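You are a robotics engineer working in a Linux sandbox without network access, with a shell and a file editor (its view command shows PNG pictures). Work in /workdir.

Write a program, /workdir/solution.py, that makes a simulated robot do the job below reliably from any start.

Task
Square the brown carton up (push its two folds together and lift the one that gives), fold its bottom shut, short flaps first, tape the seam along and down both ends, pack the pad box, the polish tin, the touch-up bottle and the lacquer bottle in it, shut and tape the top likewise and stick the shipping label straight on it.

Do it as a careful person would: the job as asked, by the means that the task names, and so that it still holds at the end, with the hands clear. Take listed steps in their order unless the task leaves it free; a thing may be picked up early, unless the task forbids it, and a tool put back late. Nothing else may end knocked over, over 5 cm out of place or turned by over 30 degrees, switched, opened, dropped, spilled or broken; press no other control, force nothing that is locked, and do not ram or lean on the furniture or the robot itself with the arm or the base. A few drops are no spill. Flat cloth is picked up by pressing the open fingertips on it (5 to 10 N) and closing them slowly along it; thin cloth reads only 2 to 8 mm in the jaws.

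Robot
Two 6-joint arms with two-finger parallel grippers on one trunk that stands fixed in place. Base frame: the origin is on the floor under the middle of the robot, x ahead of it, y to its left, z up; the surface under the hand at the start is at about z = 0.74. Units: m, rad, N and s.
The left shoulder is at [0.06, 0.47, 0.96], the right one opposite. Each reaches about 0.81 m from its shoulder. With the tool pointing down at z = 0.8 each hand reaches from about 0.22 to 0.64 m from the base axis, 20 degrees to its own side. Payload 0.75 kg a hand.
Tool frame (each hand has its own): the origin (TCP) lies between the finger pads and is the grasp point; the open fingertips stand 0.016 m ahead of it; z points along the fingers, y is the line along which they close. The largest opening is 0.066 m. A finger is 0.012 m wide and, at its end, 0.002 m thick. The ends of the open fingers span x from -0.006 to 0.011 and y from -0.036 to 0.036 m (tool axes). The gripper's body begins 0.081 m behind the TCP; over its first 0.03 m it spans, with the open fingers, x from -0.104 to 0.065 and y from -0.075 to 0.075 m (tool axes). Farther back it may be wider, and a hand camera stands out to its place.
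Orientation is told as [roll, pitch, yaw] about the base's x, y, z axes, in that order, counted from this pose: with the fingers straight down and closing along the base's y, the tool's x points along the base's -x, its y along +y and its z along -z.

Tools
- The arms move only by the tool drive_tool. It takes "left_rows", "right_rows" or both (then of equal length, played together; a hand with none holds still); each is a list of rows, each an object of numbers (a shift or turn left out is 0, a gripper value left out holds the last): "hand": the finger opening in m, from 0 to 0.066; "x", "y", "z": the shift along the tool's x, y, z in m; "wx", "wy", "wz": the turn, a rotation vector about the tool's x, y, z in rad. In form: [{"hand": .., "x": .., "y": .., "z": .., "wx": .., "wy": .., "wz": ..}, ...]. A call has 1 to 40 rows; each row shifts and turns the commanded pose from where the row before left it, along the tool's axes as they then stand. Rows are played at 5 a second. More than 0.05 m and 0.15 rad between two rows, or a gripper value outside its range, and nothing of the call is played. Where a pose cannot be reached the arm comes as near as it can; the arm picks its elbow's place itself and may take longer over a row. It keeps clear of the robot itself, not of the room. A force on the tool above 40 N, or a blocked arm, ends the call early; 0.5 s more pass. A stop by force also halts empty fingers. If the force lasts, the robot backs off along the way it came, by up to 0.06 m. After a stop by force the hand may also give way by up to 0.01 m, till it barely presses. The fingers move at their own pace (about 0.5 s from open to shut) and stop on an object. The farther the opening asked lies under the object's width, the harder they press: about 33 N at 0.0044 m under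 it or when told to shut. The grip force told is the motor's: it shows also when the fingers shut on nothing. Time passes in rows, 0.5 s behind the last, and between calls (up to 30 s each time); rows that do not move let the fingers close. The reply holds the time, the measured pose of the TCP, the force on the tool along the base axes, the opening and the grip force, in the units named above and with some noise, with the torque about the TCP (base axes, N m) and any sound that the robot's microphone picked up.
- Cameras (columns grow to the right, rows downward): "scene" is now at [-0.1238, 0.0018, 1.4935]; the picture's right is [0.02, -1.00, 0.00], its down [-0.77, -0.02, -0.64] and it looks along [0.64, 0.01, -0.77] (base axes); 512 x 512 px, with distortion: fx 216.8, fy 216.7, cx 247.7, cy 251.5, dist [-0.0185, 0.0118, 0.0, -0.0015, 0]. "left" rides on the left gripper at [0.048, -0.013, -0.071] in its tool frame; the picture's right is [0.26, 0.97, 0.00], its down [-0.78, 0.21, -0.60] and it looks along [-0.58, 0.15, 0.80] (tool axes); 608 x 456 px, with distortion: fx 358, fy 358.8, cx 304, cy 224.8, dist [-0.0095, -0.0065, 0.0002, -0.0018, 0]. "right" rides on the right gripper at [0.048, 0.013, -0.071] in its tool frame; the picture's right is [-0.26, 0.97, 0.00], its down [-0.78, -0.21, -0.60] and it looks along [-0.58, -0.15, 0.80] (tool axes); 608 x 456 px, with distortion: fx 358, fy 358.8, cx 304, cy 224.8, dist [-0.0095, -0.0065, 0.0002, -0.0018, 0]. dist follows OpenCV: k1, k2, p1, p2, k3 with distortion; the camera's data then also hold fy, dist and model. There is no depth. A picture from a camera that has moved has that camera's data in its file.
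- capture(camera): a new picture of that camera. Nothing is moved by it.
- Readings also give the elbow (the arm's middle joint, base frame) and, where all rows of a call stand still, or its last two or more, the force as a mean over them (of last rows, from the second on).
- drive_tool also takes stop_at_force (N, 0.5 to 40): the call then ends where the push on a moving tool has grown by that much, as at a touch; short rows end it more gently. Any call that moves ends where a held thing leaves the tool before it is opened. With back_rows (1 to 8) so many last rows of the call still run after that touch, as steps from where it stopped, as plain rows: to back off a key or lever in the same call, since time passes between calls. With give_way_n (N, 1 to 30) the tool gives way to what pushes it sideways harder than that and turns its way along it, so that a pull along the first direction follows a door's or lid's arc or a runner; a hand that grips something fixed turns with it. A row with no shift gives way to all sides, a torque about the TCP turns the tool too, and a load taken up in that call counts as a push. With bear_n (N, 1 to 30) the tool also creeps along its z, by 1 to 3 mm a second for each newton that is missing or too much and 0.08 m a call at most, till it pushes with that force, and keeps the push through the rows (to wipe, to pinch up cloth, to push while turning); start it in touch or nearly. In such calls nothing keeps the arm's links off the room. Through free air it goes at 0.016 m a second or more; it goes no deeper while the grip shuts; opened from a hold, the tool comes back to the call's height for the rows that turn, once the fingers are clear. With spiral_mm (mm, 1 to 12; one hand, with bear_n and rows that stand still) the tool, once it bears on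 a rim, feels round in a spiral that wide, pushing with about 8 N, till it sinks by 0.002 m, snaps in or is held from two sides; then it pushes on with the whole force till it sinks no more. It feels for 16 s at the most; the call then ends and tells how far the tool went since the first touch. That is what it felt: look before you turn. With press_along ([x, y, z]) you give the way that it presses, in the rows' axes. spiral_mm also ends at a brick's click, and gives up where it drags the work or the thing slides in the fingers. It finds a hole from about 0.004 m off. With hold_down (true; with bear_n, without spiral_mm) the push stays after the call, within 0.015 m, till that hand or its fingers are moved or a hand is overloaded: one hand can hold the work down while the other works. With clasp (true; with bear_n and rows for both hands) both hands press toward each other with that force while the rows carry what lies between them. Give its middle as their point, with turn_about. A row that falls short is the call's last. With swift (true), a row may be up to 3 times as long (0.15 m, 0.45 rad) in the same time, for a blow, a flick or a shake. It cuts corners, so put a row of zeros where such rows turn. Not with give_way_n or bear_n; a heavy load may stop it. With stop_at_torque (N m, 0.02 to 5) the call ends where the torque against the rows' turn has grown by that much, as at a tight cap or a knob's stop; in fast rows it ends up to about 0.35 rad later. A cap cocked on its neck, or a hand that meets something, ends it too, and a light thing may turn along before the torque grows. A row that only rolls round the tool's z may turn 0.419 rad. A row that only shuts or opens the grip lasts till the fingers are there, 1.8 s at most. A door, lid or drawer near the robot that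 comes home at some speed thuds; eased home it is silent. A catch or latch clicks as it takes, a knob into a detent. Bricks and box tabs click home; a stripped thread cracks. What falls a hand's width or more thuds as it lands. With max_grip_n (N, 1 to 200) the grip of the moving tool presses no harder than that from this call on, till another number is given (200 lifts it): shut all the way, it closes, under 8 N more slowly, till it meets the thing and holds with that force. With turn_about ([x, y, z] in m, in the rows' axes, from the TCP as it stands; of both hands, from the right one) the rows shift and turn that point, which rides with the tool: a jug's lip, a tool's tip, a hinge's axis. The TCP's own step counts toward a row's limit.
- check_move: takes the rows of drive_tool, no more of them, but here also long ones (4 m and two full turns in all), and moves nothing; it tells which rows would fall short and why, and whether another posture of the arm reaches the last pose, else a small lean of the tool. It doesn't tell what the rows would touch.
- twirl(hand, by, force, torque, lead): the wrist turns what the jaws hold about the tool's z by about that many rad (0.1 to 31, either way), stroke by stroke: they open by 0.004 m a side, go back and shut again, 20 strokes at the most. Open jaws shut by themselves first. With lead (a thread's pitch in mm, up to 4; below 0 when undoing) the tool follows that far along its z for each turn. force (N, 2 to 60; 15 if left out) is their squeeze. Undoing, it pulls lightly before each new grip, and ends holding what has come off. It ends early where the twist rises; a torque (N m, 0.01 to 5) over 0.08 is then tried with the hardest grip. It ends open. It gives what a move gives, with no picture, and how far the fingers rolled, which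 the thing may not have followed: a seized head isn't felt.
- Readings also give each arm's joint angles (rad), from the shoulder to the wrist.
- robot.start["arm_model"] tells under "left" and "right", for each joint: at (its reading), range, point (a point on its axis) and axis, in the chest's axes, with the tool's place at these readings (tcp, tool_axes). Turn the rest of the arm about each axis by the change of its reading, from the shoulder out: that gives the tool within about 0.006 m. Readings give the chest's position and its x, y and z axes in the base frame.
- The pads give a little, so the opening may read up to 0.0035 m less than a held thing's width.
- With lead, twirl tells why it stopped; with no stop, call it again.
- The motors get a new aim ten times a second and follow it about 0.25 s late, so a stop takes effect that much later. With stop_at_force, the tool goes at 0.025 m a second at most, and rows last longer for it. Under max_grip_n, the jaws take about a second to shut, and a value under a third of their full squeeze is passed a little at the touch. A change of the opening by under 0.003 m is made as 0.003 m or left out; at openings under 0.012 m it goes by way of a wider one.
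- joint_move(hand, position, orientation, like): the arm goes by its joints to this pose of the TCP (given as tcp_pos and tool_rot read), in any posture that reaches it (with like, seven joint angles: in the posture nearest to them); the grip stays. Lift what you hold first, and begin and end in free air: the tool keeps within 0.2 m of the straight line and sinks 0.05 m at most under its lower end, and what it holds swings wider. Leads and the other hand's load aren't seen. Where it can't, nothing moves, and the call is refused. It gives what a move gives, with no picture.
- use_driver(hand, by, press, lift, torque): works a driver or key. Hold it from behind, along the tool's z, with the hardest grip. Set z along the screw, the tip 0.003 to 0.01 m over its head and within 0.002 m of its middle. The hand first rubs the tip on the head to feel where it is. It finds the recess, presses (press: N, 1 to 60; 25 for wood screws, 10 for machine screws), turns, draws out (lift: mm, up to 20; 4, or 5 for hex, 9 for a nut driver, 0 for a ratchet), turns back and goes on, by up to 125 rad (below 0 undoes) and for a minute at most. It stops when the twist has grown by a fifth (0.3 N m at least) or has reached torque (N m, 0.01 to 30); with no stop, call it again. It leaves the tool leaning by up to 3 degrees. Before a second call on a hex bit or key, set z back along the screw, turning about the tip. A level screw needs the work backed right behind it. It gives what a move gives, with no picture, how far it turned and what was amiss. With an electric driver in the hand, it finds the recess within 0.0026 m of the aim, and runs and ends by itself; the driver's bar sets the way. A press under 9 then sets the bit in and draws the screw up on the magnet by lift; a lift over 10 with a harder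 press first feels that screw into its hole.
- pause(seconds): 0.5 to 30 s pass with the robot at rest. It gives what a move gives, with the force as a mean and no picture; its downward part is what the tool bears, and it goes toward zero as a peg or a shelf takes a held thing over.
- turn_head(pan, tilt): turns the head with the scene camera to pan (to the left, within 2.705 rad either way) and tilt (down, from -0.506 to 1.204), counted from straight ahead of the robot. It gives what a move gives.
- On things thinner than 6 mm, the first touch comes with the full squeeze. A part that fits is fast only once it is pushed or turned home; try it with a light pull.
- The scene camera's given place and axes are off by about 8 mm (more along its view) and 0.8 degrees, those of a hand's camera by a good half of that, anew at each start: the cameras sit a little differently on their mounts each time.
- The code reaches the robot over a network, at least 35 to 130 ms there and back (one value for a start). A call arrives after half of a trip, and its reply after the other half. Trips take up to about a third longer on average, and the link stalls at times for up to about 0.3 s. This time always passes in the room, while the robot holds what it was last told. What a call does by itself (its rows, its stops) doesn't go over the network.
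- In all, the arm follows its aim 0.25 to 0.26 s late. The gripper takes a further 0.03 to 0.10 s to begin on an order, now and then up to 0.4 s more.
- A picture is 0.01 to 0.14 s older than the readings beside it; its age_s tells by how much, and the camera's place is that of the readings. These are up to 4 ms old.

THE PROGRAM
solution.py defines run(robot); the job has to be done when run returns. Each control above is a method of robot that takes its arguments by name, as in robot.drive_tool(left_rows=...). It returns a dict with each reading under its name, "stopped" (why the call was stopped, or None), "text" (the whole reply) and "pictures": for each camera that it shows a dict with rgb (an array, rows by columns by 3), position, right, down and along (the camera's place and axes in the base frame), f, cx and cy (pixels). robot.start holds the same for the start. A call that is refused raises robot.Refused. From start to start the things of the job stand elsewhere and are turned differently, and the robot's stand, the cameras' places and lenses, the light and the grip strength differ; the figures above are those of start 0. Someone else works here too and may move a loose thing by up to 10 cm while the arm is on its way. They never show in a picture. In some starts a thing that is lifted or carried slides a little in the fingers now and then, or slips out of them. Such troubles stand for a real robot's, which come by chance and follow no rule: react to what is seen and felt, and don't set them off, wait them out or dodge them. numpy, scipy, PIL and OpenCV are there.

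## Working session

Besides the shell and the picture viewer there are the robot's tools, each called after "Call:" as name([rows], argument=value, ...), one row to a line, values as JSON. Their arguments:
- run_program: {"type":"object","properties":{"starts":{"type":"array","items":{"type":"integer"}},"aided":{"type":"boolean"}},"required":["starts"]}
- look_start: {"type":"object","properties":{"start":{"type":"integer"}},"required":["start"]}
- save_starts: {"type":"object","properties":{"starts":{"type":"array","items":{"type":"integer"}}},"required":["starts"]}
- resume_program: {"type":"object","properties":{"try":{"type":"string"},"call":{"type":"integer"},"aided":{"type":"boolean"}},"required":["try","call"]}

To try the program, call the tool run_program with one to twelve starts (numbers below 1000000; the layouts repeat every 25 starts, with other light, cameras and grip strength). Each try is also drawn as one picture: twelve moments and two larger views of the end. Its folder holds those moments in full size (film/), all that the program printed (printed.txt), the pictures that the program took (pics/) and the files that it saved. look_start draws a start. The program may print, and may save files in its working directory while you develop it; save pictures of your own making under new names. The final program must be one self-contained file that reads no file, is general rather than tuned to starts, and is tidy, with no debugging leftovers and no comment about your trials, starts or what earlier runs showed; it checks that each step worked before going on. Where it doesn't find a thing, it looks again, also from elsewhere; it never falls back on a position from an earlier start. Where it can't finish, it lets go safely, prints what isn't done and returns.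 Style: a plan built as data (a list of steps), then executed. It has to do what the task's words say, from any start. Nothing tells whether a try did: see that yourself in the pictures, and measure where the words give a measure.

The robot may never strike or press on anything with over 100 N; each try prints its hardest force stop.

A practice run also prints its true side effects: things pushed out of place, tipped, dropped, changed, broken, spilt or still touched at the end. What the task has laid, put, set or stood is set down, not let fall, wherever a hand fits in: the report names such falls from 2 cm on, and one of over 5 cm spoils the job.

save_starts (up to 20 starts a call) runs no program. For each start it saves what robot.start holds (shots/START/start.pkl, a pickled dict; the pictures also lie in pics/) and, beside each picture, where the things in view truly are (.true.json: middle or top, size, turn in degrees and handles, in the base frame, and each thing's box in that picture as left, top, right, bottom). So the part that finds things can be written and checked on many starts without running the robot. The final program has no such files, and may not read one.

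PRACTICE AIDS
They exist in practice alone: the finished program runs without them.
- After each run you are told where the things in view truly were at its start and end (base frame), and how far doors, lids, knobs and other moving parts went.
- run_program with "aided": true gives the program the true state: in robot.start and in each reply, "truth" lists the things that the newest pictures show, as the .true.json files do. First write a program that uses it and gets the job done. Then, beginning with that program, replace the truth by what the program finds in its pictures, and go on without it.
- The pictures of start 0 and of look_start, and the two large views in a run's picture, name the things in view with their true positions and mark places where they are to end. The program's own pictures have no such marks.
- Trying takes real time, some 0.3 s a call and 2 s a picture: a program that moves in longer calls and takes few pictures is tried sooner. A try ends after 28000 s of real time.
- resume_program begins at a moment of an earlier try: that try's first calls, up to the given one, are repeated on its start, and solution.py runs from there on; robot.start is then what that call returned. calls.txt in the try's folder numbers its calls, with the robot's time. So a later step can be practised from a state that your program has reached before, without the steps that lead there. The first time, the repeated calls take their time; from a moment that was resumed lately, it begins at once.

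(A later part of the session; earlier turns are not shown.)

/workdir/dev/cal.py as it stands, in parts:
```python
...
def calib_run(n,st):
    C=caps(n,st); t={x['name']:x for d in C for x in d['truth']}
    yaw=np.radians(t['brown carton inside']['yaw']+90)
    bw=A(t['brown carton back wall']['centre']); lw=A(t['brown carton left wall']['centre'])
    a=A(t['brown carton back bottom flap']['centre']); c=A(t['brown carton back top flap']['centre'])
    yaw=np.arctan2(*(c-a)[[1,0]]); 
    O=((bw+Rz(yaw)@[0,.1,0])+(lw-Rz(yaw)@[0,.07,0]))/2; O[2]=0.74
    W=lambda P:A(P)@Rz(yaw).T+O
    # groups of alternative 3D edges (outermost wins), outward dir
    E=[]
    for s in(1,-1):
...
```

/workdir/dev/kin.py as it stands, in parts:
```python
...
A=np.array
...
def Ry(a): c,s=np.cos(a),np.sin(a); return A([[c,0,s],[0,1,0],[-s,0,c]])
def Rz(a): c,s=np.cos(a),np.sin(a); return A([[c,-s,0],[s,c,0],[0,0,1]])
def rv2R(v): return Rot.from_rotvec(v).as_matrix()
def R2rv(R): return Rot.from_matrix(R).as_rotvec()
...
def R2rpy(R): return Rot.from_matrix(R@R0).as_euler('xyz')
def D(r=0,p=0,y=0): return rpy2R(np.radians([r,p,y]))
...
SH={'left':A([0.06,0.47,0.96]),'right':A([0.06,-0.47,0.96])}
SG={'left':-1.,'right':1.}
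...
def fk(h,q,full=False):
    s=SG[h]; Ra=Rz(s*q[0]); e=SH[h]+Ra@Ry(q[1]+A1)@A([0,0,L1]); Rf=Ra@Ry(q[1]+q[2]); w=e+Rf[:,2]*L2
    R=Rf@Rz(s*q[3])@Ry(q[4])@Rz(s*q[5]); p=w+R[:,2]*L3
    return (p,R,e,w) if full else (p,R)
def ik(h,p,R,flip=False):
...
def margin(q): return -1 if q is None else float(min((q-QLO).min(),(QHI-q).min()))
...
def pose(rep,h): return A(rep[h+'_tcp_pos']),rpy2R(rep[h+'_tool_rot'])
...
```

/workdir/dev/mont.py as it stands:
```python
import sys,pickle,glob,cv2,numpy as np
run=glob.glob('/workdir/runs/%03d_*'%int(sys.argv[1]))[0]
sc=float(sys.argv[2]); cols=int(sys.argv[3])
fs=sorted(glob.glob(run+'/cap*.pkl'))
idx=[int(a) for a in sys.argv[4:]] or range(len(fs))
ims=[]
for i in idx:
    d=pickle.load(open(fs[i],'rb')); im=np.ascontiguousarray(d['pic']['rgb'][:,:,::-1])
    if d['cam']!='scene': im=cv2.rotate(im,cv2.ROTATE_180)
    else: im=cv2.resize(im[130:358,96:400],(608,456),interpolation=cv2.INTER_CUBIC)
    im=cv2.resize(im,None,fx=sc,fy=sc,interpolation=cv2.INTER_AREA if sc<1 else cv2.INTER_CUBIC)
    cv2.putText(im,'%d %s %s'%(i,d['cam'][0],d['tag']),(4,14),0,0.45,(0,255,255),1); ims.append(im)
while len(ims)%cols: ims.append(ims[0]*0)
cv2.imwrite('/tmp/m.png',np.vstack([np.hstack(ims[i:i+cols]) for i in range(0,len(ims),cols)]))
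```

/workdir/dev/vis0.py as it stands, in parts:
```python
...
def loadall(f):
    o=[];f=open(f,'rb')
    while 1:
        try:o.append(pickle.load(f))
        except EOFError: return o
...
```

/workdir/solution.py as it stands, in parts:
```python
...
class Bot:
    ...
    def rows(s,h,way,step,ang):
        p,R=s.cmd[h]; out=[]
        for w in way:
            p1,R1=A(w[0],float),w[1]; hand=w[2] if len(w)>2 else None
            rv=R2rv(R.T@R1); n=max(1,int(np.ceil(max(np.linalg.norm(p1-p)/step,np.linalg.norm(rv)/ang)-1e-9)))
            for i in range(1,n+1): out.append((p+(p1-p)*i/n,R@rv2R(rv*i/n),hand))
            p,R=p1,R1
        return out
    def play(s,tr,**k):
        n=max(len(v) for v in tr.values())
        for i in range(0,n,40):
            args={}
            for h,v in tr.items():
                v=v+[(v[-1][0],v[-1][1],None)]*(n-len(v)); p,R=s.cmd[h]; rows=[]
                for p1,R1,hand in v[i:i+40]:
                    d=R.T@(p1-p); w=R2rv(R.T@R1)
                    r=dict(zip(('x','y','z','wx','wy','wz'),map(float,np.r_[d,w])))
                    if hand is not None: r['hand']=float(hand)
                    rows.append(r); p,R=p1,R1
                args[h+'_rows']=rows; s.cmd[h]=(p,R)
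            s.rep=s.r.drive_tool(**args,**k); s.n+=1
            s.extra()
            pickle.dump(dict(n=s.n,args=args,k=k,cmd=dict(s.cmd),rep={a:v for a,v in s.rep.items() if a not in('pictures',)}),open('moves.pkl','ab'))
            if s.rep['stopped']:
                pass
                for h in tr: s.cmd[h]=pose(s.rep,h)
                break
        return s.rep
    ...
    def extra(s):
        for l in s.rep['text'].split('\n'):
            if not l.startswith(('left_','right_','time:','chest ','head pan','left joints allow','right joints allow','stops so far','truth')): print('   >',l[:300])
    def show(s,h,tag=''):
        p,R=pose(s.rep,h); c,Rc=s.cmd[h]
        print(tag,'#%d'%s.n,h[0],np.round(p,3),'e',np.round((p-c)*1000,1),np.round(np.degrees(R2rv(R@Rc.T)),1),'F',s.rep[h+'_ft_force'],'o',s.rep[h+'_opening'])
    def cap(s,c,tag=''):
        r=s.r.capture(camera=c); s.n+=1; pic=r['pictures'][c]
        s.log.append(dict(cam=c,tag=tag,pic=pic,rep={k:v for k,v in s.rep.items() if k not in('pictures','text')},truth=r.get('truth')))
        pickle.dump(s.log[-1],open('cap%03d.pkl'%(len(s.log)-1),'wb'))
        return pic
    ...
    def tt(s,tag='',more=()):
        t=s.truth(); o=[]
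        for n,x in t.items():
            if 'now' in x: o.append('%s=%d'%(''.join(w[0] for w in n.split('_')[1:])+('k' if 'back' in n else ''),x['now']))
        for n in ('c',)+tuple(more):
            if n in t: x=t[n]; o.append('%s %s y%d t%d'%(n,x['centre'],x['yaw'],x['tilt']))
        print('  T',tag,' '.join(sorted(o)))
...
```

```bash
cd /workdir
cat > dev/mot1.py <<'E'
FRIC=A([0.0022,0.003,0.006,0.0035,0.004,0.0025]); FRIC_LOAD=A([0,0.0017,0,0,0,0]); SAG=A([0,0.0031,0.0026,0.011,0,0])
def axes(h,q):
    s=SG[h]; p,R,e,w=fk(h,q,True); Ra=Rz(s*q[0]); Rf=Ra@Ry(q[1]+q[2]); R4=Rf@Rz(s*q[3])
    return [(SH[h],A([0,0,s])),(SH[h],Ra[:,1]),(e,Ra[:,1]),(w,s*Rf[:,2]),(w,R4[:,1]),(w,s*R[:,2])]
def grav(h,q,load=None):
    p,R,e,w=fk(h,q,True); ms=[(0.8,SH[h]+(e-SH[h])*0.68,1),(0.32,e+(w-e)*0.35,2),(0.41,e+(w-e)*0.8,3),(0.12,w+R[:,2]*0.045,4),(0.6,w+R[:,2]*0.105-R[:,0]*0.015,5)]
    if load is not None: ms.append((load[0],p+R@load[1],5))
    return A([sum(np.cross(c-o,[0,0,-9.81*m])@a for m,c,k in ms if k>=j) for j,(o,a) in enumerate(axes(h,q))])
def ikn(h,p,R,near):
    qs=[q for q in (ik(h,p,R),ik(h,p,R,True)) if q is not None]
    if not qs: raise RuntimeError('no ik %s %s'%(h,p))
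    return min(qs,key=lambda q:np.abs(q-near).max())
class Arm:
    def __init__(s,h,rep):
        s.h=h; s.dq=np.zeros(6); s.cmd=pose(rep,h); s.q=ik(h,*s.cmd); s.dir=np.zeros(6); s.trim=np.zeros(6); s.load=None
    @property
    def goal(s): return fk(s.h,s.q)
    @property
    def p(s): return s.goal[0]
    @property
    def R(s): return s.goal[1]
    def comp(s,q):
        g=grav(s.h,q); f=FRIC+FRIC_LOAD*abs(g)
        s.dir=np.clip(s.dir+(q-s.q)/f*2,-1,1); s.q=q
        return fk(s.h,q-s.dq+s.dir*f-SAG*g+s.trim)
class Bot:
    def __init__(s,robot,dq=None):
        s.r=robot; s.rep=robot.start; s.a={h:Arm(h,s.rep) for h in SH}; s.n=0; s.ncap=0; s.L=s.a['left']; s.Rt=s.a['right']
        for h in dq or (): s.a[h].dq=np.radians(dq[h]); s.a[h].q=s.a[h].q+s.a[h].dq
    def qm(s,h): a=s.a[h]; return ikn(h,*pose(s.rep,h),a.q)+a.dq
    def at(s,h): return fk(h,s.qm(h))
    def sync(s,h,p,R):
        a=s.a[h]; q=ik(h,A(p,float),R); a.trim[:]=0; a.cmd=a.comp(q); c=a.cmd
        s.rep=s.r.joint_move(hand=h,position=[float(x) for x in c[0]],orientation=[float(x) for x in R2rpy(c[1])],like=[float(x) for x in np.r_[q[:2],0,q[2:]]]); s.n+=1; s.extra(); s.save()
    def line(s,h,way,step=0.03,ang=0.1):
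        a=s.a[h]; p,R=a.goal; q=a.q; out=[]
        for w in way:
            p1,R1=A(w[0],float),w[1]; hand=w[2] if len(w)>2 else None
            rv=R2rv(R.T@R1); n=max(1,int(np.ceil(max(np.linalg.norm(p1-p)/step,np.linalg.norm(rv)/ang)-1e-6)))
            for i in range(1,n+1):
                q=ikn(h,p+(p1-p)*i/n,R@rv2R(rv*i/n),q); out.append((q,hand))
                if margin(q)<0: print('LIMIT',h,np.round(q,2))
            p,R=p1,R1
        return out
    def play(s,tr,**k):
        n=max(len(v) for v in tr.values())
        for i in range(0,n,40):
            args={}
            for h,v in tr.items():
                a=s.a[h]; v=v+[(v[-1][0],None)]*(n-len(v)); p,R=a.cmd; rows=[]
                for q,hand in v[i:i+40]:
                    p1,R1=a.comp(q); d=R.T@(p1-p); w=R2rv(R.T@R1)
                    r=dict(zip(('x','y','z','wx','wy','wz'),map(float,np.r_[d,w])))
                    if hand is not None: r['hand']=float(hand)
                    rows.append(r); p,R=p1,R1
                args[h+'_rows']=rows; a.cmd=(p,R)
            s.rep=s.r.drive_tool(**args,**k); s.n+=1; s.extra()
            if s.rep['stopped']:
                for h in tr:
                    a=s.a[h]; a.cmd=pose(s.rep,h); a.q=s.qm(h); a.dir[:]=0
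            s.save(args)
            if s.rep['stopped']: break
        return s.rep
    def save(s,args=None):
        pickle.dump(dict(n=s.n,args=args,arms={h:dict(vars(a)) for h,a in s.a.items()},rep={a:v for a,v in s.rep.items() if a!='pictures'}),open('moves.pkl','ab'))
    def go(s,h,*way,step=0.03,ang=0.1,say=False,**k):
        s.play({h:s.line(h,way,step,ang)},**k)
        if say: s.show(h)
    def go2(s,l,r,step=0.03,ang=0.1,say=False,**k):
        s.play({'left':s.line('left',l,step,ang),'right':s.line('right',r,step,ang)},**k)
        if say: s.show('left'); s.show('right')
    def by(s,h,d,**k): a=s.a[h]; s.go(h,(a.p+d,a.R),**k)
    def grip(s,h,o,**k): a=s.a[h]; s.play({h:[(a.q,o),(a.q,None),(a.q,None)]},**k)
    def settle(s,*hs,n=2,tol=0.0012):
        for i in range(n):
            tr={}
            for h in hs:
                a=s.a[h]; e=a.q-s.qm(h)
                if np.linalg.norm(s.at(h)[0]-a.p)<tol and abs(e).max()<0.012: continue
                a.trim=a.trim+e; a.dir=np.where(abs(e)>0.002,np.sign(e),a.dir); tr[h]=[(a.q,None)]*2
            if not tr: break
            s.play(tr)
    def extra(s):
        for l in s.rep['text'].split('\n'):
            if not l.startswith(('left_','right_','time:','chest ','head pan','left joints allow','right joints allow','stops so far','truth')): print('   >',s.n,l[:200])
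    def show(s,h,tag=''):
        p,R=s.at(h); c,Rc=s.a[h].goal
        print(tag,'#%d'%s.n,h[0],np.round(p,3),'e',np.round((p-c)*1000,1),np.round(np.degrees(R2rv(R@Rc.T)),1),'F',np.round(s.rep[h+'_ft_force']),'o',s.rep[h+'_opening'])
    def cap(s,c,tag=''):
        r=s.r.capture(camera=c); s.n+=1; pic=r['pictures'][c]
        if r.get('truth'): s.rep=dict(s.rep,truth=r['truth'])
        pickle.dump(dict(cam=c,tag=tag,n=s.n,pic=pic,rep={k:v for k,v in s.rep.items() if k not in('pictures','text')},truth=r.get('truth')),open('cap%03d.pkl'%s.ncap,'wb')); s.ncap+=1
        s.save()
        return pic
    def truth(s):
        return {x['name'].replace('brown carton','c').replace(' ','_'):x for x in s.rep.get('truth') or []}
    def tt(s,tag='',more=()):
        t=s.truth(); o=[]
        for n,x in t.items():
            if 'now' in x: o.append('%s=%d'%(''.join(w[0] for w in n.replace('back','k').split('_')[1:3]),x['now']))
        o.sort()
        for n in ('c',)+tuple(more):
            if n in t: x=t[n]; o.append('%s %s y%d t%d'%(n,x['centre'],x['yaw'],x['tilt']))
        print('  T#%d'%s.n,tag,' '.join(o))
    def wait(s,t): s.rep=s.r.pause(seconds=t); s.n+=1; s.extra(); s.save()
    def restore(s,run,call):
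        import glob
        f=open(glob.glob('/workdir/runs/%s*/moves.pkl'%run)[0],'rb')
        while 1:
            m=pickle.load(f)
            if m['n']==call: break
        for h in SH: vars(s.a[h]).update(m['arms'][h])
        s.n=call
        if 'left_tcp_pos' not in s.rep: s.rep=m['rep']
        s.save()
DQ1={'left':[-0.2,-0.1,0.5,0.2,-0.9,-3.2],'right':[1.0,0.1,-0.3,-2.9,-0.2,-1.5]}
E
cat > dev/exp.py <<'E'
def run(robot):
    b=Bot(robot,DQ1)
    b.sync('left',[0.33,0.3,0.95],D(0,0,-45)); b.sync('right',[0.33,-0.2,0.95],D(0,0,45)); b.show('left'); b.show('right')
    b.cap('scene')
    RL=D(0,-20,-90); RR=D(0,-20,90); X=0.363
    b.go2([([X,0.262,0.85],RL),([X,0.262,0.78],RL)],[([X,-0.12,0.85],RR),([X,-0.12,0.78],RR)])
    b.go2([([X,0.262,0.757],RL)],[([X,-0.12,0.761],RR)],step=0.006,say=True)
    b.settle('right'); b.show('right')
    b.go('right',([X,-0.103,0.761],RR),step=0.004,say=True);b.tt()
    b.go('right',([X,-0.096,0.761],RR),step=0.003,say=True);b.tt()
    def arc(f,r=0.138):
        f=np.radians(f); return A([X,0.051-r*np.cos(f)-0.008,0.761+(r-0.012)*np.sin(f)])
    for f0,f1 in[(0,5),(5,15),(15,40),(40,65),(65,90)]:
        b.go('right',*[(arc(f),RR) for f in np.linspace(f0,f1,8)[1:]],step=0.01,say=True); b.tt(f1)
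    b.cap('scene'); b.cap('right'); b.tt()
    b.wait(2)
    b.go('right',(arc(90)+[0,-0.09,0.0],RR),step=0.01); b.cap('scene'); b.tt('released')
    b.wait(5); b.tt()
E
cat > build.sh <<'E'
cat dev/kin.py dev/mot1.py dev/exp.py > solution.py; echo; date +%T
E
sh build.sh
```

```text
05:55:01
```

Call:
run_program(starts=[1], aided=true)

```text
start 1: the program ran to its end; ended at 32 s after 18 calls; force stops 0; side effects: none; picture: runs/010_start1/film.png
truly, at the start (base frame, m): brown carton middle [0.363, 0.145, 0.742], turned -90.0 degrees; pad box middle [0.604, 0.056, 0.754], turned 46.0 degrees; brown carton inside top [0.318, 0.145, 0.813], turned -90.0 degrees; polish tin middle [0.437, -0.235, 0.753], turned 12.0 degrees; touch-up bottle middle [0.598, -0.302, 0.777], turned -30.0 degrees; lacquer bottle middle [0.612, -0.198, 0.777], turned -174.0 degrees; shipping label middle [0.576, 0.24, 0.815], turned -90.0 degrees; brown carton back wall middle [0.363, 0.005, 0.751], turned to 178.0 degrees (shut 90.0, open 0.0); brown carton back bottom flap middle [0.277, 0.005, 0.751], turned to 0.0 degrees (shut 90.0, open 0.0); brown carton left bottom flap middle [0.28, 0.175, 0.748], turned to 0.0 degrees (shut 90.0, open 0.0); brown carton back top flap middle [0.449, 0.005, 0.751], turned to 0.0 degrees (shut 90.0, open 0.0); brown carton left wall middle [0.363, 0.175, 0.748], turned to 2.0 degrees (shut 90.0, open 0.0); brown carton front bottom flap middle [0.277, 0.145, 0.742], turned to 0.0 degrees (shut 90.0, open 0.0); brown carton left top flap middle [0.445, 0.175, 0.748], turned to 0.0 degrees (shut 90.0, open 0.0); brown carton front top flap middle [0.449, 0.145, 0.742], turned to 0.0 degrees (shut 90.0, open 0.0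); red tape gun middle [0.406, 0.384, 0.769], turned 2.0 degrees
truly, at the end (base frame, m): brown carton middle [0.362, 0.153, 0.742], turned -89.0 degrees; pad box middle [0.604, 0.056, 0.754], turned 46.0 degrees; brown carton inside top [0.318, 0.153, 0.813], turned -89.0 degrees; polish tin middle [0.437, -0.235, 0.753], turned 12.0 degrees; touch-up bottle middle [0.598, -0.302, 0.777], turned -30.0 degrees; lacquer bottle middle [0.612, -0.198, 0.777], turned -174.0 degrees; shipping label middle [0.576, 0.24, 0.815], turned -90.0 degrees; brown carton left wall middle [0.362, 0.183, 0.748], turned to 2.0 degrees (shut 90.0, open 0.0); brown carton left top flap middle [0.444, 0.184, 0.748], turned to 0.0 degrees (shut 90.0, open 0.0); brown carton left bottom flap middle [0.28, 0.182, 0.748], turned to 0.0 degrees (shut 90.0, open 0.0); brown carton front top flap middle [0.449, 0.154, 0.742], turned to 0.0 degrees (shut 90.0, open 0.0); brown carton front bottom flap middle [0.276, 0.152, 0.742], turned to 0.0 degrees (shut 90.0, open 0.0); red tape gun middle [0.406, 0.384, 0.769], turned 2.0 degrees; brown carton back wall middle [0.364, 0.013, 0.751], turned to 178.0 degrees (shut 90.0, open 0.0); brown carton back bottom flap middle [0.277, 0.012, 0.751], turned to 0.0 degrees (shut 90.0, open 0.0); brown carton back top flap middle [0.45, 0.014, 0.751], turned to 0.0 degrees (shut 90.0, open 0.0)
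truly, parts that move: brown carton back wall turns from 90 (shut) to 0 (open) degrees: 178 at the start, 178 to 178 on the way, 178 at the end; brown carton back bottom flap turns from 90 (shut) to 0 (open) degrees: 0 at the start, 0 to 0 on the way, 0 at the end; brown carton left bottom flap turns from 90 (shut) to 0 (open) degrees: 0 at the start, 0 to 0 on the way, 0 at the end; brown carton back top flap turns from 90 (shut) to 0 (open) degrees: 0 at the start, 0 to 0 on the way, 0 at the end; brown carton left wall turns from 90 (shut) to 0 (open) degrees: 2 at the start, 2 to 2 on the way, 2 at the end; brown carton front bottom flap turns from 90 (shut) to 0 (open) degrees: 0 at the start, 0 to 0 on the way, 0 at the end; brown carton left top flap turns from 90 (shut) to 0 (open) degrees: 0 at the start, 0 to 0 on the way, 0 at the end; brown carton front top flap turns from 90 (shut) to 0 (open) degrees: 0 at the start, 0 to 0 on the way, 0 at the end
 #2 l [0.331 0.3   0.951] e [0.8 0.2 0.6] [-0.1 -0.1 -0.2] F [ 8. -6. -0.] o 0.066
 #2 r [ 0.331 -0.199  0.952] e [0.6 1.1 2. ] [ 0.1 -0.3 -0.1] F [10.  9.  1.] o 0.066
 #5 l [0.363 0.262 0.758] e [-0.  -0.1  0.7] [ 0.  -0.1  0.1] F [-1.  1.  5.] o 0.066
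 #5 r [ 0.363 -0.121  0.762] e [ 0.4 -0.6  0.8] [-0.1  0.3 -0. ] F [-0. -0.  5.] o 0.066
 #5 r [ 0.363 -0.121  0.762] e [ 0.4 -0.6  0.8] [-0.1  0.3 -0. ] F [-0. -0.  5.] o 0.066
 #6 r [ 0.363 -0.105  0.762] e [ 0.3 -1.6  0.7] [-0.   0.1 -0.1] F [-8. -8.  5.] o 0.066
  T#6  fb=0 ft=0 kb=0 kt=0 kw=178 lb=0 lt=0 lw=2 c [0.363, 0.145, 0.742] y-90 t0
 #7 r [ 0.363 -0.098  0.761] e [ 0.2 -1.8 -0.1] [ 0.1  0.1 -0. ] F [-8. -8.  4.] o 0.066
  T#7  fb=0 ft=0 kb=0 kt=0 kw=178 lb=0 lt=0 lw=2 c [0.362, 0.151, 0.742] y-90 t0
 #8 r [ 0.364 -0.093  0.774] e [0.8 1.1 2. ] [ 0.2 -0.2  0. ] F [ 3.  1. -8.] o 0.066
  T#8 5 fb=0 ft=0 kb=0 kt=0 kw=178 lb=0 lt=0 lw=2 c [0.362, 0.153, 0.742] y-89 t0
 #9 r [ 0.363 -0.09   0.794] e [-0.4  0.1  0.7] [-0.1 -0.2 -0.2] F [ 0. -1. -8.] o 0.066
  T#9 15 fb=0 ft=0 kb=0 kt=0 kw=178 lb=0 lt=0 lw=2 c [0.362, 0.153, 0.742] y-89 t0
 #10 r [ 0.364 -0.063  0.843] e [0.8 0.2 1.4] [ 0.2  0.  -0.2] F [ 0. -1. -7.] o 0.066
  T#10 40 fb=0 ft=0 kb=0 kt=0 kw=178 lb=0 lt=0 lw=2 c [0.362, 0.153, 0.742] y-89 t0
 #11 r [ 0.362 -0.017  0.876] e [-0.7 -2.   0.9] [ 0.1 -0.1 -0.1] F [ -9. -12.   0.] o 0.066
  T#11 65 fb=0 ft=0 kb=0 kt=0 kw=178 lb=0 lt=0 lw=2 c [0.362, 0.153, 0.742] y-89 t0
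 #12 r [0.363 0.042 0.888] e [-0.2 -0.8  0.6] [ 0.2 -0.1 -0.2] F [-11. -15.  -1.] o 0.066
  T#12 90 fb=0 ft=0 kb=0 kt=0 kw=178 lb=0 lt=0 lw=2 c [0.362, 0.153, 0.742] y-89 t0
  T#14  fb=0 ft=0 kb=0 kt=0 kw=178 lb=0 lt=0 lw=2 c [0.362, 0.153, 0.742] y-89 t0
  T#17 released fb=0 ft=0 kb=0 kt=0 kw=178 lb=0 lt=0 lw=2 c [0.362, 0.153, 0.742] y-89 t0
  T#18  fb=0 ft=0 kb=0 kt=0 kw=178 lb=0 lt=0 lw=2 c [0.362, 0.153, 0.742] y-89 t0
```

```bash
cd /workdir; cat > dev/exp.py <<'E'
def run(robot):
    b=Bot(robot,DQ1)
    b.sync('left',[0.33,0.3,0.95],D(0,0,-45)); b.sync('right',[0.33,-0.2,0.95],D(0,0,45))
    b.cap('scene')
    RL=D(0,-20,-90); RR=D(0,-20,90); X=0.363
    b.go2([([X,0.26,0.85],RL),([X,0.26,0.78],RL)],[([X,-0.12,0.85],RR),([X,-0.12,0.78],RR)])
    b.go2([([X,0.26,0.7555],RL)],[([X,-0.12,0.761],RR)],step=0.006)
    b.go('right',([X,-0.090,0.761],RR),step=0.004,say=True);b.tt()
    def arc(f,r=0.132):
        f=np.radians(f); return A([X,0.051-r*np.cos(f)-0.009,0.761+(r-0.012)*np.sin(f)])
    for f0,f1 in[(0,5),(5,15),(15,40),(40,65),(65,90)]:
        b.go('right',*[(arc(f),RR) for f in np.linspace(f0,f1,8)[1:]],step=0.01,say=True); b.tt(f1)
    b.cap('scene'); b.cap('right'); b.tt()
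    b.wait(2)
    b.go('right',(arc(90)+[0,-0.09,0.0],RR),step=0.01); b.cap('scene'); b.tt('released')
    b.wait(5); b.tt()
E
sh build.sh
```

```text
05:56:06
```

Call:
run_program(starts=[1], aided=true)

```text
start 1: the program ran to its end; ended at 33 s after 17 calls; force stops 2, the hardest at 40 N; side effects: none; picture: runs/011_start1/film.png
truly, at the start (base frame, m): brown carton middle [0.363, 0.145, 0.742], turned -90.0 degrees; pad box middle [0.604, 0.056, 0.754], turned 46.0 degrees; brown carton inside top [0.318, 0.145, 0.813], turned -90.0 degrees; polish tin middle [0.437, -0.235, 0.753], turned 12.0 degrees; touch-up bottle middle [0.598, -0.302, 0.777], turned -30.0 degrees; lacquer bottle middle [0.612, -0.198, 0.777], turned -174.0 degrees; shipping label middle [0.576, 0.24, 0.815], turned -90.0 degrees; brown carton back wall middle [0.363, 0.005, 0.751], turned to 178.0 degrees (shut 90.0, open 0.0); brown carton back bottom flap middle [0.277, 0.005, 0.751], turned to 0.0 degrees (shut 90.0, open 0.0); brown carton left bottom flap middle [0.28, 0.175, 0.748], turned to 0.0 degrees (shut 90.0, open 0.0); brown carton back top flap middle [0.449, 0.005, 0.751], turned to 0.0 degrees (shut 90.0, open 0.0); brown carton left wall middle [0.363, 0.175, 0.748], turned to 2.0 degrees (shut 90.0, open 0.0); brown carton front bottom flap middle [0.277, 0.145, 0.742], turned to 0.0 degrees (shut 90.0, open 0.0); brown carton left top flap middle [0.445, 0.175, 0.748], turned to 0.0 degrees (shut 90.0, open 0.0); brown carton front top flap middle [0.449, 0.145, 0.742], turned to 0.0 degrees (shut 90.0, open 0.0); red tape gun middle [0.406, 0.384, 0.769], turned 2.0 degrees
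truly, at the end (base frame, m): brown carton middle [0.398, 0.19, 0.742], turned -83.0 degrees; pad box middle [0.604, 0.056, 0.754], turned 46.0 degrees; brown carton inside top [0.354, 0.185, 0.813], turned -83.0 degrees; polish tin middle [0.437, -0.235, 0.753], turned 12.0 degrees; touch-up bottle middle [0.598, -0.302, 0.777], turned -30.0 degrees; lacquer bottle middle [0.612, -0.198, 0.777], turned -174.0 degrees; shipping label middle [0.576, 0.24, 0.815], turned -90.0 degrees; brown carton left wall middle [0.394, 0.22, 0.748], turned to 2.0 degrees (shut 90.0, open 0.0); red tape gun middle [0.406, 0.39, 0.769], turned 3.0 degrees; brown carton left bottom flap middle [0.312, 0.21, 0.748], turned to 0.2 degrees (shut 90.0, open 0.0); brown carton left top flap middle [0.476, 0.23, 0.748], turned to 0.2 degrees (shut 90.0, open 0.0); brown carton front bottom flap middle [0.312, 0.179, 0.742], turned to 0.0 degrees (shut 90.0, open 0.0); brown carton front top flap middle [0.484, 0.201, 0.742], turned to 0.0 degrees (shut 90.0, open 0.0); brown carton back bottom flap middle [0.33, 0.041, 0.75], turned to 0.3 degrees (shut 90.0, open 0.0); brown carton right wall middle [0.419, 0.021, 0.744], turned to 2.0 degrees (shut 90.0, open 0.0); brown carton back wall middle [0.415, 0.051, 0.751], turned to 178.0 degrees (shut 90.0, open 0.0)
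truly, parts that move: brown carton back wall turns from 90 (shut) to 0 (open) degrees: 178 at the start, 178 to 178 on the way, 178 at the end; brown carton back bottom flap turns from 90 (shut) to 0 (open) degrees: 0 at the start, 0 to 0.3 on the way, 0.3 at the end; brown carton left bottom flap turns from 90 (shut) to 0 (open) degrees: 0 at the start, 0 to 0.2 on the way, 0.2 at the end; brown carton back top flap turns from 90 (shut) to 0 (open) degrees: 0 at the start, 0 to 0 on the way, 0 at the end; brown carton left wall turns from 90 (shut) to 0 (open) degrees: 2 at the start, 2 to 2 on the way, 2 at the end; brown carton front bottom flap turns from 90 (shut) to 0 (open) degrees: 0 at the start, 0 to 0 on the way, 0 at the end; brown carton left top flap turns from 90 (shut) to 0 (open) degrees: 0 at the start, 0 to 0.2 on the way, 0.2 at the end; brown carton front top flap turns from 90 (shut) to 0 (open) degrees: 0 at the start, 0 to 0 on the way, 0 at the end
 #6 r [ 0.365 -0.096  0.76 ] e [ 2.  -6.3 -1.3] [-0.6  0.3 -0.4] F [-11. -13.   5.] o 0.066
  T#6  fb=0 ft=0 kb=0 kt=0 kw=178 lb=0 lt=0 lw=2 c [0.362, 0.151, 0.742] y-90 t0
 #7 r [ 0.366 -0.096  0.769] e [ 3.3 -6.3 -2.3] [-0.5  0.3 -0.2] F [ 1. -1. -8.] o 0.066
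  T#7 5 fb=0 ft=0 kb=0 kt=0 kw=178 lb=0 lt=0 lw=2 c [0.363, 0.152, 0.745] y-90 t2
 #8 r [ 0.366 -0.094  0.789] e [ 3.4 -8.7 -2.6] [-0.8  0.2 -0.4] F [-1. -7. -8.] o 0.066
  T#8 15 fb=0 ft=0 kb=0 kt=0 kw=178 lb=0 lt=0 lw=2 c [0.363, 0.152, 0.751] y-90 t5
 #9 r [ 0.378 -0.082  0.833] e [ 15.2 -23.3  -5.4] [-1.8 -0.4  0.5] F [ -3. -16.  -6.] o 0.066
  T#9 40 fb=0 ft=0 kb=0 kt=0 kw=178 lb=0 lt=0 lw=2 c [0.369, 0.158, 0.763] y-88 t13
   > 10 stopped in row 7 (right hand): the force on the tool passed its limit at 40 N (the readings are from after the stop); the commanded pose is now the measured one
 #10 r [ 0.405 -0.063  0.86 ] e [0. 0. 0.] [0. 0. 0.] F [7. 7. 1.] o 0.066
  T#10 65 fb=0 ft=0 kb=0 kt=0 kw=178 lb=0 lt=0 lw=2 c [0.383, 0.174, 0.771] y-85 t17
   > 11 stopped in row 13 (right hand): the force on the tool passed its limit at 40 N (the readings are from after the stop); the commanded pose is now the measured one
 #11 r [ 0.427 -0.034  0.886] e [0. 0. 0.] [0. 0. 0.] F [13. 12. -1.] o 0.066
  T#11 90 fb=0 ft=0 kb=0 kt=0 kw=178 lb=0 lt=0 lw=2 c [0.397, 0.199, 0.779] y-83 t22
  T#13  fb=0 ft=0 kw=178 lb=0 lt=0 lw=2 rb=0 rw=2 c [0.397, 0.199, 0.778] y-83 t22
  T#16 released fb=0 ft=0 kb=0 lb=0 lt=0 lw=2 rb=0 rw=2 c [0.398, 0.19, 0.742] y-83 t0
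  T#17  fb=0 ft=0 kb=0 lb=0 lt=0 lw=2 rb=0 rw=2 c [0.398, 0.19, 0.742] y-83 t0
```

```bash
cd /workdir; cat > /tmp/t.py <<'E'
exec(open('dev/kin.py').read()); exec(open('dev/vis0.py').read()); exec(open('dev/mot1.py').read())
def jac(h,q):
    p,R=fk(h,q); return A([np.r_[np.cross(a,p-o),a] for o,a in axes(h,q)]).T
E=[];T=[];G=[]
for run in('010','011'):
    for m in loadall(glob.glob('runs/%s*/moves.pkl'%run)[0]):
        if m['n']<2 or m['rep']['stopped']: continue
        for h in SH:
            qc=ik(h,*m['arms'][h]['cmd']); q=ik(h,*pose(m['rep'],h)); J=jac(h,q)
            E.append(q-qc); T.append(J.T@np.r_[m['rep'][h+'_ft_force'],m['rep'][h+'_ft_torque']]); G.append(grav(h,q))
E,T,G=A(E),A(T),A(G)
for j in range(6):
    X=np.c_[T[:,j],G[:,j]] if j in(1,2) else T[:,[j]]; c=np.linalg.lstsq(X,E[:,j],rcond=None)[0]; print(j,'K',1/c[0],c*1e3,'res',(X@c-E[:,j]).std()*1e3,'T range',T[:,j].min(),T[:,j].max())
E
python3 /tmp/t.py; python3 dev/mont.py 11 1 2 1 2
```

```text
0 K 68.52113801519575 [14.59403666] res 28.674254293416023 T range -3.6357199999999987 1.137799999999998
1 K 243.67841131946912 [4.10376937 1.59215521] res 11.55523694429429 T range -3.03097185437377 4.758780063089996
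2 K 329.37574151797776 [3.0360463  2.65525828] res 4.268278840761026 T range -4.395219306875217 6.463422545028462
3 K 92.56222044058697 [10.80354377] res 9.310702345756695 T range -1.9722550878749656 0.25693626939246816
4 K -680.9844827107912 [-1.46846224] res 6.138579422062573 T range -3.043114113992776 3.31301739578624
5 K -20.37293942256303 [-49.08471867] res 14.572692436154062 T range -0.3547954465331199 0.09053270990477867
```

View /tmp/m.png

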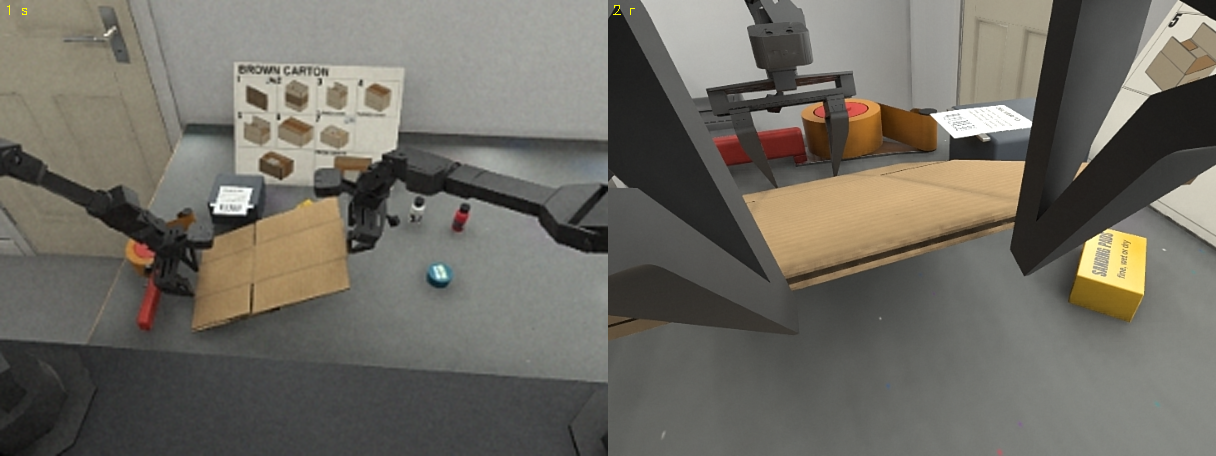

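```bash
cd /workdir; sed -i "s/if m\['n'\]<2 or m\['rep'\]\['stopped'\]: continue/if m['n']<2 or (run=='011' and m['n']>9): continue/" /tmp/t.py; python3 /tmp/t.py
```

```text
0 K 112.82651005919632 [8.86316522] res 6.112842042301596 T range -3.6357199999999987 1.137799999999998
1 K 242.86291944680517 [4.11754912 1.9719937 ] res 10.789318355963488 T range -3.03097185437377 4.758780063089996
2 K 300.5605052837032 [3.32711711 2.25243523] res 2.852916841040676 T range -4.395219306875217 6.463422545028462
3 K 108.10979111403482 [9.249856] res 6.854395566510913 T range -1.9722550878749656 0.25693626939246816
4 K -526.3588622094986 [-1.89984452] res 5.8906436240160485 T range -2.880599390184147 3.31301739578624
5 K -601.6140079303348 [-1.66219534] res 11.0629346321281 T range -0.3547954465331199 0.09053270990477867
```

```bash
cd /workdir; cat >> /tmp/t.py <<'E'
for e,t,g in zip(E,T,G): print(np.round(e*1e3),np.round(t,2))
E
python3 /tmp/t.py | tail -46 | awk 'NR%2==0'
```

```text
[  0.   6.  -5. -14.  13.  11.] [ 0.06 -2.05 -1.53  0.15 -0.09 -0.07]
[-1.  6. -2. -7. 14.  4.] [ 0.18 -1.92 -0.79  0.08  0.29 -0.07]
[-6.  3. 16.  4. -2. -6.] [ 0.44 -0.2   3.28 -0.46  1.61 -0.1 ]
[ -7.   5.  18.  11.  -4. -14.] [ 0.27  0.19  3.48 -0.26  1.62  0.08]
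[-2. 33. 11.  1. -4. -1.] [-0.91  2.97  0.66 -0.23 -0.71  0.07]
[ 1. 33. 15. -6. -6.  9.] [-0.58  3.59  2.01 -0.34 -0.08  0.06]
[-4. 35. 13.  5. -3. -4.] [-0.34  3.44  2.1  -0.34  0.02  0.04]
[ -3.  -1.  28.   2. -10.  -4.] [ 0.45  0.85  4.16 -0.25  2.5   0.01]
[ -2.   2.  26.   1. -12.  -1.] [ 0.92  1.78  4.89 -0.17  3.31 -0.  ]
[ -2.   2.  26.   1. -12.  -1.] [ 0.92  1.78  4.89 -0.17  3.31 -0.  ]
[ -2.   2.  26.   1. -12.  -1.] [ 0.92  1.78  4.89 -0.17  3.31 -0.  ]
[ -2.   3.  23.   1. -11.  -1.] [1.14 1.46 4.27 0.05 2.97 0.05]
[ 1. 35. -5. -6. 10.  3.] [-0.68  0.   -4.4   0.22 -2.88 -0.05]
[ 1. 35. -5. -6. 10.  3.] [-0.68  0.   -4.4   0.22 -2.88 -0.05]
[ 1. 32. -2. -5.  9.  1.] [-0.3   0.32 -3.03  0.14 -2.05 -0.07]
[ 5. 27. -3. -6.  6.  8.] [-0.23 -0.06 -3.82 -0.16 -2.35 -0.02]
[ 5. 27. -3. -6.  6.  8.] [-0.23 -0.06 -3.82 -0.16 -2.35 -0.02]
[-2.  7. -7. -1. 15. -7.] [ 0.04 -2.32 -2.13  0.23 -0.33 -0.07]
[-1.  5. -4. -9.  9.  7.] [-0.02 -2.35 -1.77  0.16 -0.16 -0.07]
[-14.   5.  19.  -6.   3.  -0.] [-0.16  0.95  5.59 -0.6   2.55  0.09]
[-16.  39.  15.  -2.   3.  -8.] [-1.    3.86  2.02 -0.42 -0.14  0.06]
[-18.  36.  23.  -8.  -0.  -4.] [-1.96  4.63  4.26 -0.94  0.8   0.03]
[-52.  35.  31. -19.  10. -49.] [-3.64  4.76  6.46 -1.97  2.34 -0.35]
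```

```bash
cd /workdir; python3 - <<'E'
s=open('dev/mot1.py').read()
s=s.replace("s.load=None\n","s.load=None; s.force=np.zeros(3)\n",1)
s=s.replace("return fk(s.h,q-s.dq+s.dir*f-SAG*g+s.trim)","""p,R=fk(s.h,q); tau=A([np.cross(p-o,s.force)@a for o,a in axes(s.h,q)])
        if s.load is not None: tau=tau-(grav(s.h,q,s.load)-g)
        return fk(s.h,q-s.dq+s.dir*f-SAG*g+s.trim+tau/STIFF)""")
s=s.replace("def axes(","STIFF=A([70,420,360,60,70,12.])\ndef axes(",1)
s=s.replace("""    def play(s,tr,**k):
""","""    def play(s,tr,force=None,**k):
        f0={h:s.a[h].force for h in tr}
""")
s=s.replace("""                for q,hand in v[i:i+40]:
""","""                for j,(q,hand) in enumerate(v[i:i+40]):
                    if force and h in force: a.force=f0[h]+(A(force[h],float)-f0[h])*(i+j+1)/n
""")
s=s.replace("""                for h in tr:
                    a=s.a[h]; a.cmd=pose(s.rep,h); a.q=s.qm(h); a.dir[:]=0""","""                for h in SH:
                    a=s.a[h]; a.cmd=pose(s.rep,h); a.q=s.qm(h); a.dir[:]=0; a.force=np.zeros(3)""")
s=s.replace("    def grip(","    def push(s,n=6,**f): s.play({h:[(s.a[h].q,None)]*n for h in f},force=f)\n    def grip(")
open('dev/mot1.py','w').write(s)
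E
cat > dev/exp.py <<'E'
def run(robot):
    b=Bot(robot,DQ1)
    b.sync('left',[0.33,0.3,0.95],D(0,0,-45)); b.sync('right',[0.33,-0.2,0.95],D(0,0,45))
    b.cap('scene')
    RL=D(0,-20,-90); RR=D(0,-25,90); X=0.363
    b.go2([([X,0.258,0.85],RL),([X,0.258,0.78],RL)],[([X,-0.12,0.85],RR),([X,-0.12,0.78],RR)])
    b.go2([([X,0.258,0.7555],RL)],[([X,-0.12,0.761],RR)],step=0.006)
    b.go('right',([X,-0.101,0.761],RR),step=0.004,say=True);b.tt()
    b.cap('right'); b.cap('left'); b.cap('scene')
    for f in (5,10,15):
        b.push(left=[0,-f,0],right=[0,f,0]); b.show('left'); b.show('right'); b.tt(f)
    def arc(f,r=0.14):
        f=np.radians(f); return A([X,0.047-r*np.cos(f)-0.008,0.761+(r-0.012)*np.sin(f)])
    for f0,f1 in[(0,3),(3,8),(8,15)]:
        b.go('right',*[(arc(f),RR) for f in np.linspace(f0,f1,6)[1:]],step=0.01,say=True); b.tt(f1)
    b.cap('right'); b.cap('left')
E
sh build.sh
```

```text
05:58:55
```

Call:
run_program(starts=[1], aided=true)

```text
start 1: the program ran to its end; ended at 21 s after 17 calls; force stops 0; side effects: parcel right is still touched; parcel back is still touched; parcel left is still touched; picture: runs/012_start1/film.png
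truly, at the start (base frame, m): brown carton middle [0.363, 0.145, 0.742], turned -90.0 degrees; pad box middle [0.604, 0.056, 0.754], turned 46.0 degrees; brown carton inside top [0.318, 0.145, 0.813], turned -90.0 degrees; polish tin middle [0.437, -0.235, 0.753], turned 12.0 degrees; touch-up bottle middle [0.598, -0.302, 0.777], turned -30.0 degrees; lacquer bottle middle [0.612, -0.198, 0.777], turned -174.0 degrees; shipping label middle [0.576, 0.24, 0.815], turned -90.0 degrees; brown carton back wall middle [0.363, 0.005, 0.751], turned to 178.0 degrees (shut 90.0, open 0.0); brown carton back bottom flap middle [0.277, 0.005, 0.751], turned to 0.0 degrees (shut 90.0, open 0.0); brown carton left bottom flap middle [0.28, 0.175, 0.748], turned to 0.0 degrees (shut 90.0, open 0.0); brown carton back top flap middle [0.449, 0.005, 0.751], turned to 0.0 degrees (shut 90.0, open 0.0); brown carton left wall middle [0.363, 0.175, 0.748], turned to 2.0 degrees (shut 90.0, open 0.0); brown carton front bottom flap middle [0.277, 0.145, 0.742], turned to 0.0 degrees (shut 90.0, open 0.0); brown carton left top flap middle [0.445, 0.175, 0.748], turned to 0.0 degrees (shut 90.0, open 0.0); brown carton front top flap middle [0.449, 0.145, 0.742], turned to 0.0 degrees (shut 90.0, open 0.0); red tape gun middle [0.406, 0.384, 0.769], turned 2.0 degrees
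truly, at the end (base frame, m): brown carton middle [0.362, 0.15, 0.742], turned -90.0 degrees; pad box middle [0.604, 0.056, 0.754], turned 46.0 degrees; brown carton inside top [0.318, 0.15, 0.814], turned -90.0 degrees; polish tin middle [0.437, -0.235, 0.753], turned 12.0 degrees; touch-up bottle middle [0.598, -0.302, 0.777], turned -30.0 degrees; lacquer bottle middle [0.612, -0.198, 0.777], turned -174.0 degrees; shipping label middle [0.576, 0.24, 0.815], turned -90.0 degrees; brown carton left wall middle [0.362, 0.183, 0.764], turned to 15.5 degrees (shut 90.0, open 0.0); brown carton right wall middle [0.363, -0.018, 0.76], turned to 15.5 degrees (shut 90.0, open 0.0); brown carton back wall middle [0.363, 0.015, 0.783], turned to 164.5 degrees (shut 90.0, open 0.0); brown carton left top flap middle [0.444, 0.184, 0.764], turned to 0.0 degrees (shut 90.0, open 0.0); brown carton left bottom flap middle [0.28, 0.183, 0.764], turned to 0.0 degrees (shut 90.0, open 0.0); brown carton right bottom flap middle [0.281, -0.018, 0.76], turned to -0.0 degrees (shut 90.0, open 0.0); brown carton right top flap middle [0.445, -0.017, 0.76], turned to -0.0 degrees (shut 90.0, open 0.0); brown carton back bottom flap middle [0.276, 0.015, 0.783], turned to 0.0 degrees (shut 90.0, open 0.0); brown carton front top flap middle [0.448, 0.151, 0.742], turned to 0.1 degrees (shut 90.0, open 0.0)
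truly, parts that move: brown carton back wall turns from 90 (shut) to 0 (open) degrees: 178 at the start, 164.5 to 178 on the way, 164.5 at the end; brown carton back bottom flap turns from 90 (shut) to 0 (open) degrees: 0 at the start, 0 to 0 on the way, 0 at the end; brown carton left bottom flap turns from 90 (shut) to 0 (open) degrees: 0 at the start, 0 to 0 on the way, 0 at the end; brown carton back top flap turns from 90 (shut) to 0 (open) degrees: 0 at the start, 0 to 0 on the way, 0 at the end; brown carton left wall turns from 90 (shut) to 0 (open) degrees: 2 at the start, 2 to 15.5 on the way, 15.5 at the end; brown carton front bottom flap turns from 90 (shut) to 0 (open) degrees: 0 at the start, 0 to 0 on the way, 0 at the end; brown carton left top flap turns from 90 (shut) to 0 (open) degrees: 0 at the start, 0 to 0 on the way, 0 at the end; brown carton front top flap turns from 90 (shut) to 0 (open) degrees: 0 at the start, 0 to 0.1 on the way, 0.1 at the end
 #6 r [ 0.364 -0.102  0.762] e [ 1.1 -1.5  0.8] [ 0.  -0.1  0. ] F [-9. -8.  4.] o 0.066
  T#6  fb=0 ft=0 kb=0 kt=0 kw=178 lb=0 lt=0 lw=2 c [0.362, 0.147, 0.742] y-90 t0
 #10 l [0.362 0.259 0.757] e [-0.8  0.6  1.5] [0.  0.2 0.2] F [-6. 10. 11.] o 0.066
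 #10 r [ 0.361 -0.1    0.761] e [-1.6  1.5  0.4] [-0.   0.2 -0.1] F [ -7. -11.   5.] o 0.066
  T#10 5 ft=0 kb=0 kw=178 lb=0 lt=0 lw=2 rb=0 rt=0 rw=2 c [0.362, 0.15, 0.742] y-90 t0
 #11 l [0.362 0.259 0.757] e [-0.7  0.6  1.5] [-0.1  0.2  0.3] F [-5. 14. 12.] o 0.066
 #11 r [ 0.361 -0.099  0.761] e [-2.3  1.8  0.2] [-0.1  0.4 -0.2] F [ -8. -17.   4.] o 0.066
  T#11 10 ft=0 kb=0 kw=178 lb=0 lt=0 lw=2 rb=0 rt=0 rw=2 c [0.362, 0.151, 0.742] y-90 t0
 #12 l [0.362 0.259 0.757] e [-0.6  0.6  1.5] [-0.1  0.3  0.3] F [-10.  21.  13.] o 0.066
 #12 r [ 0.362 -0.099  0.761] e [-1.4  2.   0.4] [ 0.1  0.3 -0.2] F [ -2. -16.   5.] o 0.066
  T#12 15 ft=0 kb=0 kw=178 lb=0 lt=0 lw=2 rb=0 rt=0 rw=2 c [0.362, 0.151, 0.742] y-90 t0
 #13 r [ 0.361 -0.099  0.766] e [-1.8  2.1 -1.5] [ 0.1  0.3 -0.3] F [  7.  -8. -10.] o 0.066
  T#13 3 ft=0 kb=0 kw=176 lb=0 lt=0 lw=3 rb=0 rt=0 rw=3 c [0.362, 0.151, 0.742] y-90 t0
 #14 r [ 0.361 -0.097  0.779] e [-2.4  2.3 -0.1] [-0.1  0.3 -0.2] F [ -0. -12.  -9.] o 0.066
  T#14 8 ft=0 kb=0 kw=171 lb=0 lt=0 lw=8 rb=0 rt=0 rw=8 c [0.362, 0.151, 0.742] y-90 t0
 #15 r [ 0.362 -0.094  0.795] e [-1.2  2.3  1. ] [-0.1 -0.  -0.4] F [ -0. -14.  -8.] o 0.066
  T#15 15 ft=0 kb=0 kw=164 lb=0 lt=0 lw=15 rb=0 rt=0 rw=15 c [0.362, 0.15, 0.742] y-90 t0
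```

```bash
cd /workdir; python3 dev/mont.py 12 1 2 1 2 4 5
```

```text
(no output)
```

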